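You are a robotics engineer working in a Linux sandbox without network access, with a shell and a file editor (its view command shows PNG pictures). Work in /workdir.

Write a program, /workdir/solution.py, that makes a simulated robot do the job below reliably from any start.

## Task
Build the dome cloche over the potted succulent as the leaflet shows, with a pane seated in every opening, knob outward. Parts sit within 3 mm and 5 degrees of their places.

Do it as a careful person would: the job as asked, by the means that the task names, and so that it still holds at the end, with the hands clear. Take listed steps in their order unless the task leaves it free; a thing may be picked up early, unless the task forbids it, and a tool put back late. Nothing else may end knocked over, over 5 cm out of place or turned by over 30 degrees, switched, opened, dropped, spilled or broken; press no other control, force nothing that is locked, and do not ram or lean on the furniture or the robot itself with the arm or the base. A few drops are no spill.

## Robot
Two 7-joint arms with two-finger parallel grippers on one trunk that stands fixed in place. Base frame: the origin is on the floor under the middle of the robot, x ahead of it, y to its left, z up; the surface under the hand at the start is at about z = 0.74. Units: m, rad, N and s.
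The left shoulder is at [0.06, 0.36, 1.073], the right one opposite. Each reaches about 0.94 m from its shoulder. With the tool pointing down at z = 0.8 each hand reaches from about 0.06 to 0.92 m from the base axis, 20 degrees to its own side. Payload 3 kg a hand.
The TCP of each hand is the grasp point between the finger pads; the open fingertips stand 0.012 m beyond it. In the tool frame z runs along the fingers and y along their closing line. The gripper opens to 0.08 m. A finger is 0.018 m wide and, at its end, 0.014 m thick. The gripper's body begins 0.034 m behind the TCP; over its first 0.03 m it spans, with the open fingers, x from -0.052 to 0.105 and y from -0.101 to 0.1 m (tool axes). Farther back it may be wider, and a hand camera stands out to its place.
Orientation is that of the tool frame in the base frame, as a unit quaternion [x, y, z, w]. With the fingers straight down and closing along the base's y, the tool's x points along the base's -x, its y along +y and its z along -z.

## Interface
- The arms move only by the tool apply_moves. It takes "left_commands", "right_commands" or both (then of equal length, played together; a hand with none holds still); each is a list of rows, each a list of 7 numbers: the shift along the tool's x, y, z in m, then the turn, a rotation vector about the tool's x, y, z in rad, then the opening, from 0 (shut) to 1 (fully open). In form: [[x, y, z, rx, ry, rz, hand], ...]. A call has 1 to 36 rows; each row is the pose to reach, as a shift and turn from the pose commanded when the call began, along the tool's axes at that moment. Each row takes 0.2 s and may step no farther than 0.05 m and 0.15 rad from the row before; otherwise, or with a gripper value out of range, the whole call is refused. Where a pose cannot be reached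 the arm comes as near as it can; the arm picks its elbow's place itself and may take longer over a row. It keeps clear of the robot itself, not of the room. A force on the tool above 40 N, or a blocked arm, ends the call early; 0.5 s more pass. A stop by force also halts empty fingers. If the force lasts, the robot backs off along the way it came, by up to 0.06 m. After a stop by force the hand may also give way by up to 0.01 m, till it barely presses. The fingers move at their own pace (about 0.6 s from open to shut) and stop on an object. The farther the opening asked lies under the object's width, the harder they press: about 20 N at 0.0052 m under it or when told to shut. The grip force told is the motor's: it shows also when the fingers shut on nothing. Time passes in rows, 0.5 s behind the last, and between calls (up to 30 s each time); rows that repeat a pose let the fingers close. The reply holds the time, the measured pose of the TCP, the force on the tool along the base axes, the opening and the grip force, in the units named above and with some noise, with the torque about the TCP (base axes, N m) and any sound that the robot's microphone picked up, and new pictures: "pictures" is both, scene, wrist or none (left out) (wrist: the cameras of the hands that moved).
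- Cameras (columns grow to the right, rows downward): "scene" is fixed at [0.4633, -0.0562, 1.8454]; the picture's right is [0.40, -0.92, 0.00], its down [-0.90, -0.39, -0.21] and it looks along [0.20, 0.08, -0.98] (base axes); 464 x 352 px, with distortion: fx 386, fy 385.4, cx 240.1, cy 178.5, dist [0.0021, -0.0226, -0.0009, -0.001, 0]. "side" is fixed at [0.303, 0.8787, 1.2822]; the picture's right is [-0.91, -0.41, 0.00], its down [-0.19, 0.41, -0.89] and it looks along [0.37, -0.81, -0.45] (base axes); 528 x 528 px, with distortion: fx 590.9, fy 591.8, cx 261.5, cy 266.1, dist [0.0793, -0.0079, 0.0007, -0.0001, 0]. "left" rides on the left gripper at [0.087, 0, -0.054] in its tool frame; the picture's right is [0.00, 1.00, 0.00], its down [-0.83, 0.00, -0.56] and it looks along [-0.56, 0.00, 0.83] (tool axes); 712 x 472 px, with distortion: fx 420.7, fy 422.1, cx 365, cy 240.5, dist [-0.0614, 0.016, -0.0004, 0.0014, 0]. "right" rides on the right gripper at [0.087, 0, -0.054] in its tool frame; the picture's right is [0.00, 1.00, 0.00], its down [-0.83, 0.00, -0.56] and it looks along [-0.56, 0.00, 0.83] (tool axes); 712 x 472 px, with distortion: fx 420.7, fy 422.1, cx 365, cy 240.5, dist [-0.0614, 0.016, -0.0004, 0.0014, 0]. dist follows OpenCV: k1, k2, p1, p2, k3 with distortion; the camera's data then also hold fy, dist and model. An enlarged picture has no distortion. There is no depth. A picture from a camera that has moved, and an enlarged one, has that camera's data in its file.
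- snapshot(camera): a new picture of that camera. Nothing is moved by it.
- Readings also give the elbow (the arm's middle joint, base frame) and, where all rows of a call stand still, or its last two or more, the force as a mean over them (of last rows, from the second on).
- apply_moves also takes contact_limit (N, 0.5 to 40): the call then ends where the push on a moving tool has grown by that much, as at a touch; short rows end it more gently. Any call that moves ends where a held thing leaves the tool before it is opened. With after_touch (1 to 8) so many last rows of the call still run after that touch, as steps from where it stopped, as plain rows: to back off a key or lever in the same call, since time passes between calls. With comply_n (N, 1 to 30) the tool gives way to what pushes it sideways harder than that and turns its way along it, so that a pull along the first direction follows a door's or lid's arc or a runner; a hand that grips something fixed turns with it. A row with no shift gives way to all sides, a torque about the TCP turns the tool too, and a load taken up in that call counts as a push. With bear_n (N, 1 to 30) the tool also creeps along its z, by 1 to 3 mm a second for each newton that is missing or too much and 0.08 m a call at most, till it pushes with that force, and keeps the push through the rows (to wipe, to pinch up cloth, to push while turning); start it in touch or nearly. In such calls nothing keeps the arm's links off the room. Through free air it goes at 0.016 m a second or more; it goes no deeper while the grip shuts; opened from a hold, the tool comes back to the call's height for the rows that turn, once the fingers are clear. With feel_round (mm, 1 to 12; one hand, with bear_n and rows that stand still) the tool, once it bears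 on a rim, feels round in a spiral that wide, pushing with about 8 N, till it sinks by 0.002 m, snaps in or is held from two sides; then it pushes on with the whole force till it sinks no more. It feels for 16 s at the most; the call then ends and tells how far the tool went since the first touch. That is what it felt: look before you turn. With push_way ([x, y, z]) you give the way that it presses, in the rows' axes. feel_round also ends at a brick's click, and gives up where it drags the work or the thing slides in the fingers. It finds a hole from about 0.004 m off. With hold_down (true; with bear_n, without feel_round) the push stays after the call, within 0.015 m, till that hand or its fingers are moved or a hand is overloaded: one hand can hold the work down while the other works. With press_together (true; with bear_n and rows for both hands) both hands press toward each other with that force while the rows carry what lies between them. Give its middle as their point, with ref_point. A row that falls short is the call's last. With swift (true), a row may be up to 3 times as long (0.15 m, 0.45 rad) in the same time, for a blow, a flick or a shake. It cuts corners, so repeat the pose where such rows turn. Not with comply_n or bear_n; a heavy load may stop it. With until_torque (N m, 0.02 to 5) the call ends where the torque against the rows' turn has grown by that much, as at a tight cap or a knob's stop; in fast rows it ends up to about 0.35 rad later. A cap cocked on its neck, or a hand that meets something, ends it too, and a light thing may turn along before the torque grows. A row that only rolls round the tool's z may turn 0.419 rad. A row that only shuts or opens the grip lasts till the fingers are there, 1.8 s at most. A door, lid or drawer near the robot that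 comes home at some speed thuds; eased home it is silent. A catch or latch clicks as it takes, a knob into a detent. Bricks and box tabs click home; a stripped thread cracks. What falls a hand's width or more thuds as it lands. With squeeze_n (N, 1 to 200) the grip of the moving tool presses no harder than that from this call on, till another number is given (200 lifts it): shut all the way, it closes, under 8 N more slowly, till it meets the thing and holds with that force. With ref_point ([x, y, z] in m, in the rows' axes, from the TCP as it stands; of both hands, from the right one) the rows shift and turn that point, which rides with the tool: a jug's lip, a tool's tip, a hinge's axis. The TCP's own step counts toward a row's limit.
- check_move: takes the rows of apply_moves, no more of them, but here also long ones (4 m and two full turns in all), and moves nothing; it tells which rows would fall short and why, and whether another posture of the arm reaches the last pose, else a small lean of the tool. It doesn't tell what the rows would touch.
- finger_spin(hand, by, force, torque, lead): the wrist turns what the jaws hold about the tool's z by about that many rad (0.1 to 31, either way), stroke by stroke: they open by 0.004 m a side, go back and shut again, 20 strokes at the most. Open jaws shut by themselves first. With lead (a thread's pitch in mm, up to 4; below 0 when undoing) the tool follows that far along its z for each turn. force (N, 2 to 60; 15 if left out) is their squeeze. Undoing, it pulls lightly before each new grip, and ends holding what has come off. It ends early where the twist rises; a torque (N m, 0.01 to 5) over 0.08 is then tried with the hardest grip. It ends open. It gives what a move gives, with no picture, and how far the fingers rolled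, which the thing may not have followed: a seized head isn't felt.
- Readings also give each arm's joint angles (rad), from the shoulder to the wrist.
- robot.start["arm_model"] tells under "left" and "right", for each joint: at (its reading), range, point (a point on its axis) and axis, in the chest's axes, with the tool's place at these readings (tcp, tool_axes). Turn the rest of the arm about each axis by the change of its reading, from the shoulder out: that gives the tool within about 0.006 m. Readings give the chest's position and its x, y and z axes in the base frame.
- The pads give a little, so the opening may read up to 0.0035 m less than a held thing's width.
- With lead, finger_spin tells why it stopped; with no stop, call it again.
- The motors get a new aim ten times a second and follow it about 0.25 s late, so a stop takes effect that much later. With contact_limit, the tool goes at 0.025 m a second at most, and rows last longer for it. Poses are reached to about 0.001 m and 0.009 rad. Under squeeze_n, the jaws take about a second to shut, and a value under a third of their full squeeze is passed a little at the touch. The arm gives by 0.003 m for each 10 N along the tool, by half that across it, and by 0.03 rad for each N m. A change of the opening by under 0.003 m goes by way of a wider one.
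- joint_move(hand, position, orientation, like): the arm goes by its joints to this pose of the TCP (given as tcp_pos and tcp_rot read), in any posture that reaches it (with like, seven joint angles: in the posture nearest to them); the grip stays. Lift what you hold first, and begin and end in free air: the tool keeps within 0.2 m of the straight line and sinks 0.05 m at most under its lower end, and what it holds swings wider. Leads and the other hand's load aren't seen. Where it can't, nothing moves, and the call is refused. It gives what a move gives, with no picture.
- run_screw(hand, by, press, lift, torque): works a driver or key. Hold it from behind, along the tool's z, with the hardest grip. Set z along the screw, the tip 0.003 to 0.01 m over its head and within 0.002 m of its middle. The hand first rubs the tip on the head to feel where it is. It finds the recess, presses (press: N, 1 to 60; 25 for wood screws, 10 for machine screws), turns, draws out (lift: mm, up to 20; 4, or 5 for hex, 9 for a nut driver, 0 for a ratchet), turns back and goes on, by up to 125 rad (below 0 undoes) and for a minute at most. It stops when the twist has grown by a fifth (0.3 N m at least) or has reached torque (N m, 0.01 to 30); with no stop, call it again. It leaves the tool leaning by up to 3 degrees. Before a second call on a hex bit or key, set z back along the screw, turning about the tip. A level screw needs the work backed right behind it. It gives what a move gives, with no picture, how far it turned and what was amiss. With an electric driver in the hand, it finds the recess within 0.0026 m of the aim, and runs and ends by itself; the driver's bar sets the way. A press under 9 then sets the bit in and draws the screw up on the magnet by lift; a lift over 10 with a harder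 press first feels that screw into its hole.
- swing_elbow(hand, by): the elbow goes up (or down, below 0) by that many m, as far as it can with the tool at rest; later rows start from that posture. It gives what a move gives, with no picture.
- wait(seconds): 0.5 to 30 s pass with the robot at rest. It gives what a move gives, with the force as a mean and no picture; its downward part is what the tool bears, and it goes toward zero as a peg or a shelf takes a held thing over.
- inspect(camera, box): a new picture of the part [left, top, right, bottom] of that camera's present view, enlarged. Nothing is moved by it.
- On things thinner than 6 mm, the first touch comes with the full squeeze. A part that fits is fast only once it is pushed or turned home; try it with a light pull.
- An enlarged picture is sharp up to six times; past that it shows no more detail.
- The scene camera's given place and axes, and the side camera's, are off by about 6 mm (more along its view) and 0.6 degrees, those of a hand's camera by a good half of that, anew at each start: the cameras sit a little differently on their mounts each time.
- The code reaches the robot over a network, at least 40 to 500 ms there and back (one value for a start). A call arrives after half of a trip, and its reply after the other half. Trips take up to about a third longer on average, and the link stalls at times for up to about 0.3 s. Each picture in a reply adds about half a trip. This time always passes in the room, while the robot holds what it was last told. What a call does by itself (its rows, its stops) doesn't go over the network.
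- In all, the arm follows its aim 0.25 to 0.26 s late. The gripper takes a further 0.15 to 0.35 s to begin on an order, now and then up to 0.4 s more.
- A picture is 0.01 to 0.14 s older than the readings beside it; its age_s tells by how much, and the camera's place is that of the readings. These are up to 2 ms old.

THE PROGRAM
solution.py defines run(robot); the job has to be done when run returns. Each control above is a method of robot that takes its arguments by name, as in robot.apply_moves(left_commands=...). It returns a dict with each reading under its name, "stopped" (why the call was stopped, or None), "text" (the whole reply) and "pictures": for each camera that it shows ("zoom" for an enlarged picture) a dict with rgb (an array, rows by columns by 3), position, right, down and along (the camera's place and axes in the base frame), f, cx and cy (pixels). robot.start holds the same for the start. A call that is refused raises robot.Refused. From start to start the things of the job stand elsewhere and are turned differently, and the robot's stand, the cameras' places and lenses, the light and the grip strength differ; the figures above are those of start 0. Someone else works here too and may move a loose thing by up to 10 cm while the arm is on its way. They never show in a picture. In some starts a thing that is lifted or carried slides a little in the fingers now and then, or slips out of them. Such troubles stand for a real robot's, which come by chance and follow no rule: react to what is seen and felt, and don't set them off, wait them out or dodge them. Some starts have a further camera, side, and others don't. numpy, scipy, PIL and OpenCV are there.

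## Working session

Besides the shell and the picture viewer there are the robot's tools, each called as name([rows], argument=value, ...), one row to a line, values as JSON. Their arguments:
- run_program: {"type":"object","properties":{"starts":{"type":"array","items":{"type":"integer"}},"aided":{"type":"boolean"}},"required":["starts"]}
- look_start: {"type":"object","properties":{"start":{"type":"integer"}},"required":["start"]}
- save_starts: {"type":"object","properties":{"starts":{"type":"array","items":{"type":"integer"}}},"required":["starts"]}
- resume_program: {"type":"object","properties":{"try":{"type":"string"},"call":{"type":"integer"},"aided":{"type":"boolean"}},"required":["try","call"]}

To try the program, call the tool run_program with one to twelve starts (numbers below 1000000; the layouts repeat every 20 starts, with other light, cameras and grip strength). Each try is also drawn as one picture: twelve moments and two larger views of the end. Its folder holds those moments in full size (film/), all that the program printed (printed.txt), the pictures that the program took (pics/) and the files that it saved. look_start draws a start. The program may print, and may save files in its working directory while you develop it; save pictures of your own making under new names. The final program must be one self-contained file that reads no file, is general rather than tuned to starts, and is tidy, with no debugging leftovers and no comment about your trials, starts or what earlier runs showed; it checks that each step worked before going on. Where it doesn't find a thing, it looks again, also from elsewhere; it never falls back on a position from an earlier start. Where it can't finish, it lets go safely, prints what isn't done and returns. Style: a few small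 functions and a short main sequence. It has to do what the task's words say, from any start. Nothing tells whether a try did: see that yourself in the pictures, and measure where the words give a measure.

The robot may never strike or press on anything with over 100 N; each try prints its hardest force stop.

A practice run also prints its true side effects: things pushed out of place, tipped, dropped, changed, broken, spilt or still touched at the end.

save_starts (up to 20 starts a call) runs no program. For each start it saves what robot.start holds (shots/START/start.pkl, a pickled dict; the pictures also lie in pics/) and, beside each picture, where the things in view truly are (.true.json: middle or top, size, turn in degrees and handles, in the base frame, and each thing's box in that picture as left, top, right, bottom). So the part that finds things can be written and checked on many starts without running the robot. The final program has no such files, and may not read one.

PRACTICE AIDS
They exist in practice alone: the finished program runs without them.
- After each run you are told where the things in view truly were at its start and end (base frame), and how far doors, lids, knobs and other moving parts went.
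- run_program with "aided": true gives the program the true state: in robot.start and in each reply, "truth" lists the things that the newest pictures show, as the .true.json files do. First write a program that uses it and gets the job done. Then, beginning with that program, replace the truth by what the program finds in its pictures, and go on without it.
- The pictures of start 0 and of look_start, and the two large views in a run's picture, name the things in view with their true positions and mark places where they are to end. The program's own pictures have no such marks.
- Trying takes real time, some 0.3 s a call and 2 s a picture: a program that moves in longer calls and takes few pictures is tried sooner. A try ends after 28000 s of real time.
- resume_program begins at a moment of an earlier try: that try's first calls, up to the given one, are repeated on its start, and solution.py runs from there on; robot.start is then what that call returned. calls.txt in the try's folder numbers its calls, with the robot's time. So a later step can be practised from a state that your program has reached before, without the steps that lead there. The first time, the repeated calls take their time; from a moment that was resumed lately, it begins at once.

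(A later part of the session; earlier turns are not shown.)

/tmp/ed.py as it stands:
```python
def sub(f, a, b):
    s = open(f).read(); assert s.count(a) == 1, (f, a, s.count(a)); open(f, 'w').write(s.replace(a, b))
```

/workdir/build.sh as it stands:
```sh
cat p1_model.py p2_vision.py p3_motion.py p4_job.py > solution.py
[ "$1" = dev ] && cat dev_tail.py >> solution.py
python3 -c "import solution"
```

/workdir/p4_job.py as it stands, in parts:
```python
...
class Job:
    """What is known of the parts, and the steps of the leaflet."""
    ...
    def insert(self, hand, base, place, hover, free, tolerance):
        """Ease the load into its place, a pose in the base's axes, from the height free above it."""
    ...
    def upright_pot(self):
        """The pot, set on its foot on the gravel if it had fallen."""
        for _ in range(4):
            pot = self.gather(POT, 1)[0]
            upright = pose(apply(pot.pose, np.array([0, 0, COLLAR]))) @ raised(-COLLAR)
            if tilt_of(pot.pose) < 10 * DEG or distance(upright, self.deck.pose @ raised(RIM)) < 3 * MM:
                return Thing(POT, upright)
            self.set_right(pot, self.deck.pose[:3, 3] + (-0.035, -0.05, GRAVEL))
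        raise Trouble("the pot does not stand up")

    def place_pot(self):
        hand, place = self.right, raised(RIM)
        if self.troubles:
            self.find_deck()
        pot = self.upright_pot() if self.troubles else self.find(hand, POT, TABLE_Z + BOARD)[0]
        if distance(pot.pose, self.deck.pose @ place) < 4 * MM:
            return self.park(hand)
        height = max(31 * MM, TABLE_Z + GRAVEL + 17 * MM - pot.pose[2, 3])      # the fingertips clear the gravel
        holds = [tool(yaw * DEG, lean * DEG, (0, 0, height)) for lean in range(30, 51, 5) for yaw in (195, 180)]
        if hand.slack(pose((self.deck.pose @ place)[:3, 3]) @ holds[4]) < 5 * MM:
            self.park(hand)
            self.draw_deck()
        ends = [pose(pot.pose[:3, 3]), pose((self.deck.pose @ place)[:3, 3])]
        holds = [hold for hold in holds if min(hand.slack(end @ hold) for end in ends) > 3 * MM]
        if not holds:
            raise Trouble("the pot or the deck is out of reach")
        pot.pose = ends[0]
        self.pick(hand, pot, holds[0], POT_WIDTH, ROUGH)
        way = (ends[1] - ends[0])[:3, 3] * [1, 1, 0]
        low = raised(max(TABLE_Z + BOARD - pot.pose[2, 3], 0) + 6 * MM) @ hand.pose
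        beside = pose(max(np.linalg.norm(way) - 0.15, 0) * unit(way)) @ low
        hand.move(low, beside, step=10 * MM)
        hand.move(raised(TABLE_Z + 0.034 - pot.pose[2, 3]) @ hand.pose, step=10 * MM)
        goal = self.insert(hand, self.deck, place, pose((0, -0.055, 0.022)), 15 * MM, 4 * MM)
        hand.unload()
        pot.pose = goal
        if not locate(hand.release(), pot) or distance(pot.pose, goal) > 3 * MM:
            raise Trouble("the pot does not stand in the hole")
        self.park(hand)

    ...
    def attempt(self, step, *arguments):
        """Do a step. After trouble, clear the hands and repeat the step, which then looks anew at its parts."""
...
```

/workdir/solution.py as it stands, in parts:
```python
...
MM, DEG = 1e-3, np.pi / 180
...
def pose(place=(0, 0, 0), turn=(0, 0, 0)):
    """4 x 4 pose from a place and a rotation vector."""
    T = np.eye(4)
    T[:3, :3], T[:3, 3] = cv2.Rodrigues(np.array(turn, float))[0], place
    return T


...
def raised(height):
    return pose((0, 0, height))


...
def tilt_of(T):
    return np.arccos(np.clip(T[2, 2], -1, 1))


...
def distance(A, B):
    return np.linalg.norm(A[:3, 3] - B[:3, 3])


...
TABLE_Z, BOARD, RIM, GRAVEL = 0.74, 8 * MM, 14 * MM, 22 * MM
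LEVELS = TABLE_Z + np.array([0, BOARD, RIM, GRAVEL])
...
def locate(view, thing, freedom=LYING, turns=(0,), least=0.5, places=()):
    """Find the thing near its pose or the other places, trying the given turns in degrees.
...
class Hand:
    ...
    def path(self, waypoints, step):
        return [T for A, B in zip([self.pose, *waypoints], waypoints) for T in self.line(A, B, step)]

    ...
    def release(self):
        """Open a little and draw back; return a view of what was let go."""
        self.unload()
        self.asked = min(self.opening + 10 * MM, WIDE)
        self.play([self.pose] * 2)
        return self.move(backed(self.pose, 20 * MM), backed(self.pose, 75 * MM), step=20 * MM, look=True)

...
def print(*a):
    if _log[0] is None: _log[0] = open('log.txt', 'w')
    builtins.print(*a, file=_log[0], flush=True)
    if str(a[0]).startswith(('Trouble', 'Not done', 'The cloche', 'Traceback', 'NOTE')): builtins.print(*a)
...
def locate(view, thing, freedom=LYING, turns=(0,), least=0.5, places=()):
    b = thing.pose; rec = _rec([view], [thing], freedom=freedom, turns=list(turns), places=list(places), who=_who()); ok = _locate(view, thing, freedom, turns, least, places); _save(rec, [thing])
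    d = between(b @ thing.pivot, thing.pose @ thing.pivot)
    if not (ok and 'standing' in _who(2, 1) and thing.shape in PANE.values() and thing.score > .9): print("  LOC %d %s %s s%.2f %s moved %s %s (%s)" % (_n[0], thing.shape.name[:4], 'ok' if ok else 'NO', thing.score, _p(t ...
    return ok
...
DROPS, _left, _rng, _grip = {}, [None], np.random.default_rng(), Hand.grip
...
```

```bash
cd /workdir && cat > /tmp/e1.py <<'EOF'
import sys; sys.path.insert(0,'/tmp')
from ed import sub
sub('p4_job.py', '''        """The pot, set on its foot on the gravel if it had fallen."""
''', '''        """The pot, set on its foot on the gravel if it had fallen or was leaning on an edge."""
''')
sub('p4_job.py', '''            if tilt_of(pot.pose) < 10 * DEG or distance(upright, self.deck.pose @ raised(RIM)) < 3 * MM:
''', '''            stands = tilt_of(pot.pose) < 10 * DEG and np.abs(LEVELS - pot.pose[2, 3]).min() < 2.2 * MM
            if stands or distance(upright, self.deck.pose @ raised(RIM)) < 3 * MM:
''')
sub('p4_job.py', '''        if not locate(hand.release(), pot) or distance(pot.pose, goal) > 3 * MM:
''', '''        if not locate(hand.release(), pot, least=0.75) or distance(pot.pose, goal) > 3 * MM:
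''')
EOF
ls /tmp/ed.py && python3 /tmp/e1.py && grep -n "stands = \|least=0.75" p4_job.py && sh build.sh dev && cat >> solution.py <<'EOF'

DROPS.update(pot=[1, 1, (9, 14)])
def run(robot):
    job = Job(robot)
    try:
        job.attempt(job.survey); job.attempt(job.place_pot); print('NOTE pot in')
    except Trouble as t: print('Not done', t)
    except Exception: print(traceback.format_exc())
EOF
python3 -c "import solution"
```

```text
/tmp/ed.py
299:        stands = [backed(place @ yawed(m * FIFTH) @ tool(0, 15 * DEG), 0.09) for m in range(5 if index == TOP else 1)]
325:            stands = tilt_of(pot.pose) < 10 * DEG and np.abs(LEVELS - pot.pose[2, 3]).min() < 2.2 * MM
357:        if not locate(hand.release(), pot, least=0.75) or distance(pot.pose, goal) > 3 * MM:
```

run_program(starts=[342,347,362,367,382,387], aided=true)

```text
start 342: the program ran to its end; ended at 218 s after 77 calls; force stops 0; side effects: none; picture: runs/024_start342/film.png
truly, at the start (base frame, m): cloche deck middle [0.794, 0.099, 0.751], turned -91.0 degrees; dome frame middle [0.769, 0.382, 0.792], turned -83.0 degrees; potted succulent middle [0.875, -0.1, 0.776], turned 90.0 degrees; five-sided pane middle [0.716, -0.191, 0.757], turned 90.0 degrees; six-sided pane middle [0.638, -0.099, 0.757], turned 127.0 degrees; six-sided pane middle [0.636, -0.277, 0.757], turned 114.0 degrees; six-sided pane middle [0.795, -0.189, 0.757], turned 123.0 degrees; six-sided pane middle [0.873, -0.278, 0.757], turned 120.0 degrees; six-sided pane middle [0.715, -0.277, 0.757], turned 127.0 degrees; five-sided pane middle [0.637, -0.191, 0.757], turned 84.0 degrees; five-sided pane middle [0.717, -0.102, 0.757], turned 93.0 degrees; five-sided pane middle [0.795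, -0.103, 0.757], turned 90.0 degrees; five-sided pane middle [0.795, -0.28, 0.757], turned 97.0 degrees; five-sided pane middle [0.874, -0.192, 0.757], turned 84.0 degrees; dome pane board middle [0.755, -0.189, 0.744], turned -90.0 degrees
truly, at the end (base frame, m): cloche deck middle [0.794, 0.099, 0.751], turned -91.0 degrees; dome frame middle [0.769, 0.382, 0.792], turned -83.0 degrees; potted succulent middle [0.842, 0.239, 0.763], turned -6.0 degrees; five-sided pane middle [0.716, -0.191, 0.757], turned 90.0 degrees; six-sided pane middle [0.638, -0.099, 0.757], turned 127.0 degrees; six-sided pane middle [0.636, -0.277, 0.757], turned 114.0 degrees; six-sided pane middle [0.795, -0.189, 0.757], turned 123.0 degrees; six-sided pane middle [0.873, -0.278, 0.757], turned 120.0 degrees; six-sided pane middle [0.715, -0.277, 0.757], turned 127.0 degrees; five-sided pane middle [0.637, -0.191, 0.757], turned 84.0 degrees; five-sided pane middle [0.717, -0.102, 0.757], turned 93.0 degrees; five-sided pane middle [0.795, -0.103, 0.757], turned 90.0 degrees; five-sided pane middle [0.795, -0.28, 0.757], turned 97.0 degrees; five-sided pane middle [0.874, -0.192, 0.757], turned 84.0 degrees; dome pane board middle [0.755, -0.189, 0.744], turned -90.0 degrees
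Trouble: (simulated) the pot slipped out
Trouble: no pot is to be seen within reach
Trouble: no pot is to be seen within reach
Trouble: no pot is to be seen within reach
Trouble: no pot is to be seen within reach
Trouble: no pot is to be seen within reach
Trouble: no pot is to be seen within reach
Trouble: no pot is to be seen within reach
Not done place pot

start 347: the program ran to its end; ended at 127 s after 48 calls; force stops 0; side effects: none; picture: runs/024_start347/film.png
truly, at the start (base frame, m): cloche deck middle [0.809, 0.144, 0.751], turned -89.0 degrees; dome frame middle [0.753, 0.403, 0.792], turned -86.0 degrees; potted succulent middle [0.856, -0.075, 0.776], turned 95.0 degrees; five-sided pane middle [0.707, -0.18, 0.757], turned 95.0 degrees; six-sided pane middle [0.62, -0.095, 0.757], turned 132.0 degrees; six-sided pane middle [0.635, -0.272, 0.757], turned 119.0 degrees; six-sided pane middle [0.785, -0.17, 0.757], turned 128.0 degrees; six-sided pane middle [0.871, -0.252, 0.757], turned 125.0 degrees; six-sided pane middle [0.714, -0.266, 0.757], turned 132.0 degrees; five-sided pane middle [0.628, -0.186, 0.757], turned 89.0 degrees; five-sided pane middle [0.699, -0.091, 0.757], turned 98.0 degrees; five-sided pane middle [0.778, -0.084, 0.757], turned 95.0 degrees; five-sided pane middle [0.793, -0.262, 0.757], turned 102.0 degrees; five-sided pane middle [0.864, -0.166, 0.757], turned 89.0 degrees; dome pane board middle [0.746, -0.174, 0.744], turned -85.0 degrees
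truly, at the end (base frame, m): cloche deck middle [0.776, 0.13, 0.751], turned -89.0 degrees; dome frame middle [0.753, 0.403, 0.792], turned -86.0 degrees; potted succulent middle [0.776, 0.13, 0.782], turned 99.0 degrees; five-sided pane middle [0.707, -0.18, 0.757], turned 95.0 degrees; six-sided pane middle [0.62, -0.095, 0.757], turned 132.0 degrees; six-sided pane middle [0.635, -0.272, 0.757], turned 119.0 degrees; six-sided pane middle [0.785, -0.17, 0.757], turned 128.0 degrees; six-sided pane middle [0.871, -0.252, 0.757], turned 125.0 degrees; six-sided pane middle [0.714, -0.266, 0.757], turned 132.0 degrees; five-sided pane middle [0.628, -0.186, 0.757], turned 89.0 degrees; five-sided pane middle [0.699, -0.091, 0.757], turned 98.0 degrees; five-sided pane middle [0.778, -0.084, 0.757], turned 95.0 degrees; five-sided pane middle [0.793, -0.262, 0.757], turned 102.0 degrees; five-sided pane middle [0.864, -0.166, 0.757], turned 89.0 degrees; dome pane board middle [0.746, -0.174, 0.744], turned -85.0 degrees
Trouble: (simulated) the pot slipped out
NOTE pot in

start 362: the program ran to its end; ended at 200 s after 73 calls; force stops 0; side effects: none; picture: runs/024_start362/film.png
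truly, at the start (base frame, m): cloche deck middle [0.794, 0.099, 0.751], turned -91.0 degrees; dome frame middle [0.769, 0.382, 0.792], turned -83.0 degrees; potted succulent middle [0.874, -0.101, 0.776], turned 90.0 degrees; five-sided pane middle [0.716, -0.191, 0.757], turned 90.0 degrees; six-sided pane middle [0.637, -0.099, 0.757], turned 127.0 degrees; six-sided pane middle [0.636, -0.277, 0.757], turned 114.0 degrees; six-sided pane middle [0.795, -0.189, 0.757], turned 123.0 degrees; six-sided pane middle [0.873, -0.279, 0.757], turned 120.0 degrees; six-sided pane middle [0.715, -0.278, 0.757], turned 127.0 degrees; five-sided pane middle [0.637, -0.191, 0.757], turned 84.0 degrees; five-sided pane middle [0.717, -0.102, 0.757], turned 93.0 degrees; five-sided pane middle [0.795, -0.103, 0.757], turned 90.0 degrees; five-sided pane middle [0.795, -0.281, 0.757], turned 97.0 degrees; five-sided pane middle [0.874, -0.192, 0.757], turned 84.0 degrees; dome pane board middle [0.755, -0.189, 0.744], turned -90.0 degrees
truly, at the end (base frame, m): cloche deck middle [0.792, 0.103, 0.751], turned -92.0 degrees; dome frame middle [0.769, 0.382, 0.792], turned -83.0 degrees; potted succulent middle [0.792, 0.103, 0.782], turned 53.0 degrees; five-sided pane middle [0.716, -0.191, 0.757], turned 90.0 degrees; six-sided pane middle [0.637, -0.099, 0.757], turned 127.0 degrees; six-sided pane middle [0.636, -0.277, 0.757], turned 114.0 degrees; six-sided pane middle [0.795, -0.189, 0.757], turned 123.0 degrees; six-sided pane middle [0.873, -0.279, 0.757], turned 120.0 degrees; six-sided pane middle [0.715, -0.278, 0.757], turned 127.0 degrees; five-sided pane middle [0.637, -0.191, 0.757], turned 84.0 degrees; five-sided pane middle [0.717, -0.102, 0.757],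 turned 93.0 degrees; five-sided pane middle [0.795, -0.103, 0.757], turned 90.0 degrees; five-sided pane middle [0.795, -0.281, 0.757], turned 97.0 degrees; five-sided pane middle [0.874, -0.192, 0.757], turned 84.0 degrees; dome pane board middle [0.755, -0.189, 0.744], turned -90.0 degrees
Trouble: the pot is not where it was
Trouble: (simulated) the pot slipped out
Trouble: the fingers met something on the way to the pot
NOTE pot in

start 367: the program ran to its end; ended at 128 s after 48 calls; force stops 0; side effects: none; picture: runs/024_start367/film.png
truly, at the start (base frame, m): cloche deck middle [0.809, 0.144, 0.751], turned -89.0 degrees; dome frame middle [0.753, 0.403, 0.792], turned -86.0 degrees; potted succulent middle [0.856, -0.075, 0.776], turned 95.0 degrees; five-sided pane middle [0.707, -0.18, 0.757], turned 95.0 degrees; six-sided pane middle [0.62, -0.095, 0.757], turned 132.0 degrees; six-sided pane middle [0.635, -0.272, 0.757], turned 119.0 degrees; six-sided pane middle [0.785, -0.17, 0.757], turned 128.0 degrees; six-sided pane middle [0.871, -0.252, 0.757], turned 125.0 degrees; six-sided pane middle [0.714, -0.266, 0.757], turned 132.0 degrees; five-sided pane middle [0.628, -0.186, 0.757], turned 89.0 degrees; five-sided pane middle [0.699, -0.091, 0.757], turned 98.0 degrees; five-sided pane middle [0.778, -0.084, 0.757], turned 95.0 degrees; five-sided pane middle [0.793, -0.262, 0.757], turned 102.0 degrees; five-sided pane middle [0.864, -0.166, 0.757], turned 89.0 degrees; dome pane board middle [0.746, -0.174, 0.744], turned -85.0 degrees
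truly, at the end (base frame, m): cloche deck middle [0.778, 0.131, 0.751], turned -89.0 degrees; dome frame middle [0.753, 0.403, 0.792], turned -86.0 degrees; potted succulent middle [0.778, 0.131, 0.782], turned 99.0 degrees; five-sided pane middle [0.707, -0.18, 0.757], turned 95.0 degrees; six-sided pane middle [0.62, -0.095, 0.757], turned 132.0 degrees; six-sided pane middle [0.635, -0.272, 0.757], turned 119.0 degrees; six-sided pane middle [0.785, -0.17, 0.757], turned 128.0 degrees; six-sided pane middle [0.871, -0.252, 0.757], turned 125.0 degrees; six-sided pane middle [0.714, -0.266, 0.757], turned 132.0 degrees; five-sided pane middle [0.628, -0.186, 0.757], turned 89.0 degrees; five-sided pane middle [0.699, -0.091, 0.757], turned 98.0 degrees; five-sided pane middle [0.778, -0.084, 0.757], turned 95.0 degrees; five-sided pane middle [0.793, -0.262, 0.757], turned 102.0 degrees; five-sided pane middle [0.864, -0.166, 0.757], turned 89.0 degrees; dome pane board middle [0.746, -0.174, 0.744], turned -85.0 degrees
Trouble: (simulated) the pot slipped out
NOTE pot in

start 382: the program ran to its end; ended at 286 s after 95 calls; force stops 0; side effects: none; picture: runs/024_start382/film.png
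truly, at the start (base frame, m): cloche deck middle [0.794, 0.099, 0.751], turned -91.0 degrees; dome frame middle [0.769, 0.382, 0.792], turned -83.0 degrees; potted succulent middle [0.875, -0.1, 0.776], turned 90.0 degrees; five-sided pane middle [0.716, -0.191, 0.757], turned 90.0 degrees; six-sided pane middle [0.638, -0.099, 0.757], turned 127.0 degrees; six-sided pane middle [0.636, -0.277, 0.757], turned 114.0 degrees; six-sided pane middle [0.795, -0.189, 0.757], turned 123.0 degrees; six-sided pane middle [0.873, -0.278, 0.757], turned 120.0 degrees; six-sided pane middle [0.715, -0.277, 0.757], turned 127.0 degrees; five-sided pane middle [0.637, -0.191, 0.757], turned 84.0 degrees; five-sided pane middle [0.717, -0.102, 0.757], turned 93.0 degrees; five-sided pane middle [0.795, -0.103, 0.757], turned 90.0 degrees; five-sided pane middle [0.795, -0.28, 0.757], turned 97.0 degrees; five-sided pane middle [0.874, -0.192, 0.757], turned 84.0 degrees; dome pane board middle [0.755, -0.189, 0.744], turned -90.0 degrees
truly, at the end (base frame, m): cloche deck middle [0.794, 0.099, 0.751], turned -91.0 degrees; dome frame middle [0.769, 0.382, 0.792], turned -83.0 degrees; potted succulent middle [0.981, -0.289, 0.764], turned 28.0 degrees; five-sided pane middle [0.716, -0.191, 0.757], turned 90.0 degrees; six-sided pane middle [0.638, -0.099, 0.757], turned 127.0 degrees; six-sided pane middle [0.636, -0.277, 0.757], turned 114.0 degrees; six-sided pane middle [0.795, -0.189, 0.757], turned 123.0 degrees; six-sided pane middle [0.873, -0.278, 0.757], turned 120.0 degrees; six-sided pane middle [0.715, -0.277, 0.757], turned 127.0 degrees; five-sided pane middle [0.637, -0.191, 0.757], turned 84.0 degrees; five-sided pane middle [0.717, -0.102, 0.757], turned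 93.0 degrees; five-sided pane middle [0.795, -0.103, 0.757], turned 90.0 degrees; five-sided pane middle [0.795, -0.28, 0.757], turned 97.0 degrees; five-sided pane middle [0.874, -0.192, 0.757], turned 84.0 degrees; dome pane board middle [0.755, -0.189, 0.744], turned -90.0 degrees
Trouble: (simulated) the pot slipped out
Trouble: the pot cannot be gripped where it lies
Trouble: the pot cannot be gripped where it lies
Trouble: the pot cannot be gripped where it lies
Trouble: the pot cannot be gripped where it lies
Trouble: the pot cannot be gripped where it lies
Trouble: the pot cannot be gripped where it lies
Trouble: the pot cannot be gripped where it lies
Not done place pot

start 387: the program ran to its end; ended at 124 s after 48 calls; force stops 0; side effects: none; picture: runs/024_start387/film.png
truly, at the start (base frame, m): cloche deck middle [0.809, 0.144, 0.751], turned -89.0 degrees; dome frame middle [0.753, 0.403, 0.792], turned -86.0 degrees; potted succulent middle [0.856, -0.075, 0.776], turned 95.0 degrees; five-sided pane middle [0.707, -0.18, 0.757], turned 95.0 degrees; six-sided pane middle [0.62, -0.095, 0.757], turned 132.0 degrees; six-sided pane middle [0.635, -0.272, 0.757], turned 119.0 degrees; six-sided pane middle [0.785, -0.17, 0.757], turned 128.0 degrees; six-sided pane middle [0.871, -0.252, 0.757], turned 125.0 degrees; six-sided pane middle [0.714, -0.266, 0.757], turned 132.0 degrees; five-sided pane middle [0.628, -0.186, 0.757], turned 89.0 degrees; five-sided pane middle [0.699, -0.091, 0.757], turned 98.0 degrees; five-sided pane middle [0.778, -0.084, 0.757], turned 95.0 degrees; five-sided pane middle [0.793, -0.262, 0.757], turned 102.0 degrees; five-sided pane middle [0.864, -0.166, 0.757], turned 89.0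 degrees; dome pane board middle [0.746, -0.174, 0.744], turned -85.0 degrees
truly, at the end (base frame, m): cloche deck middle [0.776, 0.131, 0.751], turned -90.0 degrees; dome frame middle [0.753, 0.403, 0.792], turned -86.0 degrees; potted succulent middle [0.776, 0.13, 0.782], turned 100.0 degrees; five-sided pane middle [0.707, -0.18, 0.757], turned 95.0 degrees; six-sided pane middle [0.62, -0.095, 0.757], turned 132.0 degrees; six-sided pane middle [0.635, -0.272, 0.757], turned 119.0 degrees; six-sided pane middle [0.785, -0.17, 0.757], turned 128.0 degrees; six-sided pane middle [0.871, -0.252, 0.757], turned 125.0 degrees; six-sided pane middle [0.714, -0.266, 0.757], turned 132.0 degrees; five-sided pane middle [0.628, -0.186, 0.757], turned 89.0 degrees; five-sided pane middle [0.699, -0.091, 0.757], turned 98.0 degrees; five-sided pane middle [0.778, -0.084, 0.757], turned 95.0 degrees; five-sided pane middle [0.793, -0.262, 0.757], turned 102.0 degrees; five-sided pane middle [0.864, -0.166, 0.757], turned 89.0 degrees; dome pane board middle [0.746, -0.174, 0.744], turned -85.0 degrees
Trouble: (simulated) the pot slipped out
NOTE pot in
```

```bash
cd /workdir && for s in 342 382 362; do echo == $s; grep -n "DROP\|MADE\|Trouble\|place_pot<" runs/024_start$s/log.txt | cut -c1-170 | head -14; done
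```

```text
== 342
22:t54 r move<place_pot<attempt n9 [850.8 -38.8 785.5] y-164.7 t29.9 e[ 1.3 -0.5  1.1] op46.0/28 F[ 0.3 -0.7 -1.5] M0.04 q[ 0.2  1.3  0.3  1.  -0.7  0.4 -2.6] 
23:t55 r move<place_pot<attempt n4 [851.7 -40.3 805.7] y-164.8 t29.9 e[0.4 1.7 0.3] op46.0/28 F[ 0.6  0.5 -1.2] M0.03 q[ 0.2  1.2  0.3  1.  -0.7  0.5 -2.7] 
24:  DROPPED pot [832.6 -13.  775.8] y0.4 t0.0
26:Trouble: (simulated) the pot slipped out
39:Trouble: no pot is to be seen within reach
50:Trouble: no pot is to be seen within reach
61:Trouble: no pot is to be seen within reach
72:Trouble: no pot is to be seen within reach
83:Trouble: no pot is to be seen within reach
94:Trouble: no pot is to be seen within reach
105:Trouble: no pot is to be seen within reach
== 382
24:t57 r move<place_pot<attempt n9 [849.2 -41.9 787.1] y-165.1 t30.0 e[ 0.6  0.4 -0.7] op45.8/25 F[ 0.   0.4 -0.1] M0.04 q[ 0.2  1.3  0.3  1.  -0.7  0.4 -2.6] 
25:  DROPPED pot [851.8 -41.6 774. ] y-0.0 t0.1
26:t59 r move<place_pot<attempt n3 [850.8 -42.  806.2] y-165.1 t30.1 e[1.3 0.5 0.8] op75.6/0 F[ 0.1  0.9 -0.2] M0.01 q[ 0.2  1.2  0.3  1.  -0.7  0.5 -2.6] 
27:Trouble: (simulated) the pot slipped out
41:  MADE 16 pot s0.59 [ 967.9 -263.6  763.7] y87.3 t89.4 truth ([0.981, -0.289, 0.764], 90)
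42:Trouble: the pot cannot be gripped where it lies
56:  MADE 19 pot s0.64 [ 967.6 -263.1  764.3] y115.3 t92.4 truth ([0.981, -0.289, 0.764], 90)
57:Trouble: the pot cannot be gripped where it lies
71:  MADE 22 pot s0.73 [ 968.  -263.6  763.6] y87.3 t90.4 truth ([0.981, -0.289, 0.764], 90)
72:Trouble: the pot cannot be gripped where it lies
86:  MADE 25 pot s0.60 [ 968.3 -264.5  762.3] y-48.5 t86.2 truth ([0.981, -0.289, 0.764], 90)
87:Trouble: the pot cannot be gripped where it lies
101:  MADE 28 pot s0.60 [ 967.4 -264.5  764.6] y86.3 t89.8 truth ([0.981, -0.289, 0.764], 90)
102:Trouble: the pot cannot be gripped where it lies
== 362
19:Trouble: the pot is not where it was
31:  MADE 14 pot s0.84 [ 859.3 -125.9  748.7] y114.1 t1.0 truth ([0.859, -0.126, 0.776], 0)
37:  DROPPED pot [836.4 -44.1 753.4] y0.0 t0.1
38:t84 r move<place_pot<attempt n11 [836.6 -44.  786.3] y-164.4 t29.9 e[0.5 0.2 1. ] op76.0/0 F[ 0.2 -0.7 -0.1] M0.03 q[ 0.   1.3  0.6  1.1 -1.1  0.5 -2.5] 
39:Trouble: (simulated) the pot slipped out
51:  MADE 18 pot s0.77 [837.6 -40.3 744.6] y37.0 t12.1 truth ([0.837, -0.035, 0.772], 15)
56:Trouble: the fingers met something on the way to the pot
68:  MADE 22 pot s0.71 [840.1 -39.3 744.7] y-173.5 t10.8 truth ([0.837, -0.035, 0.772], 15)
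82:  MADE 24 pot s0.94 [757.8  52.8 762.2] y-37.7 t1.4 truth ([0.757, 0.052, 0.79], 0)
88:t183 r move<place_pot<attempt n3 [756.8  52.1 799.9] y-165.1 t30.1 e[-0.2 -0.  -0.5] op45.5/40 F[ 0.5  0.6 -0.4] M0.03 q[ 0.3  1.1  0.3  1.3 -0.9  0.4 -2.2] 
89:t184 r move<place_pot<attempt n2 [757.8  52.3 805.5] y-165.1 t30.1 e[0.8 0.1 0.6] op45.5/40 F[-0.2 -1.6 -0.3] M0.02 q[ 0.3  1.1  0.3  1.3 -0.9  0.4 -2.2] 
97:t195 r release<place_pot<attempt n2 [792.6 103.  785.9] y-163.7 t30.2 e[-0.1 -0.  -0. ] op55.4/0 F[-0.5 -0.6 -0.8] M0.02 q[ 0.4  1.4  0.4  0.8 -0.8  0.6 -2.4] 
99:  LOC 28 pot ok s1.00 [792.2 103.8 753.7] y1.5 t0.0 moved [-0.4  0.7 -0. ] [ 0. -0. -0.] (place_pot<attempt)
```

```bash
cd /workdir && sh build.sh && cp solution.py /workdir/old/final_candidate1.py && python3 -m pyflakes solution.py 2>&1 | head; awk 'length>120' solution.py | wc -l; wc -l solution.py; tail -20 solution.py
```

```text
python3.13: No module named pyflakes
0
1208 solution.py
            except (Trouble, self.robot.Refused, ValueError, IndexError, cv2.error) as trouble:
                self.troubles += 1
                print(f"Trouble: {trouble}")
        raise Trouble(step.__name__.replace("_", " "))


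def run(robot):
    job = Job(robot)
    try:
        job.attempt(job.survey)
        job.attempt(job.place_pot)
        job.attempt(job.place_frame)
        for index, yaw in job.openings():
            job.attempt(job.glaze, index, yaw)
        print("The cloche is built.")
    except Trouble as step:
        print(f"Not done: {step}; {len(FACES) - len(job.glazed)} openings have no pane.")
        with contextlib.suppress(Trouble):
            job.attempt(job.clear_hands)
```

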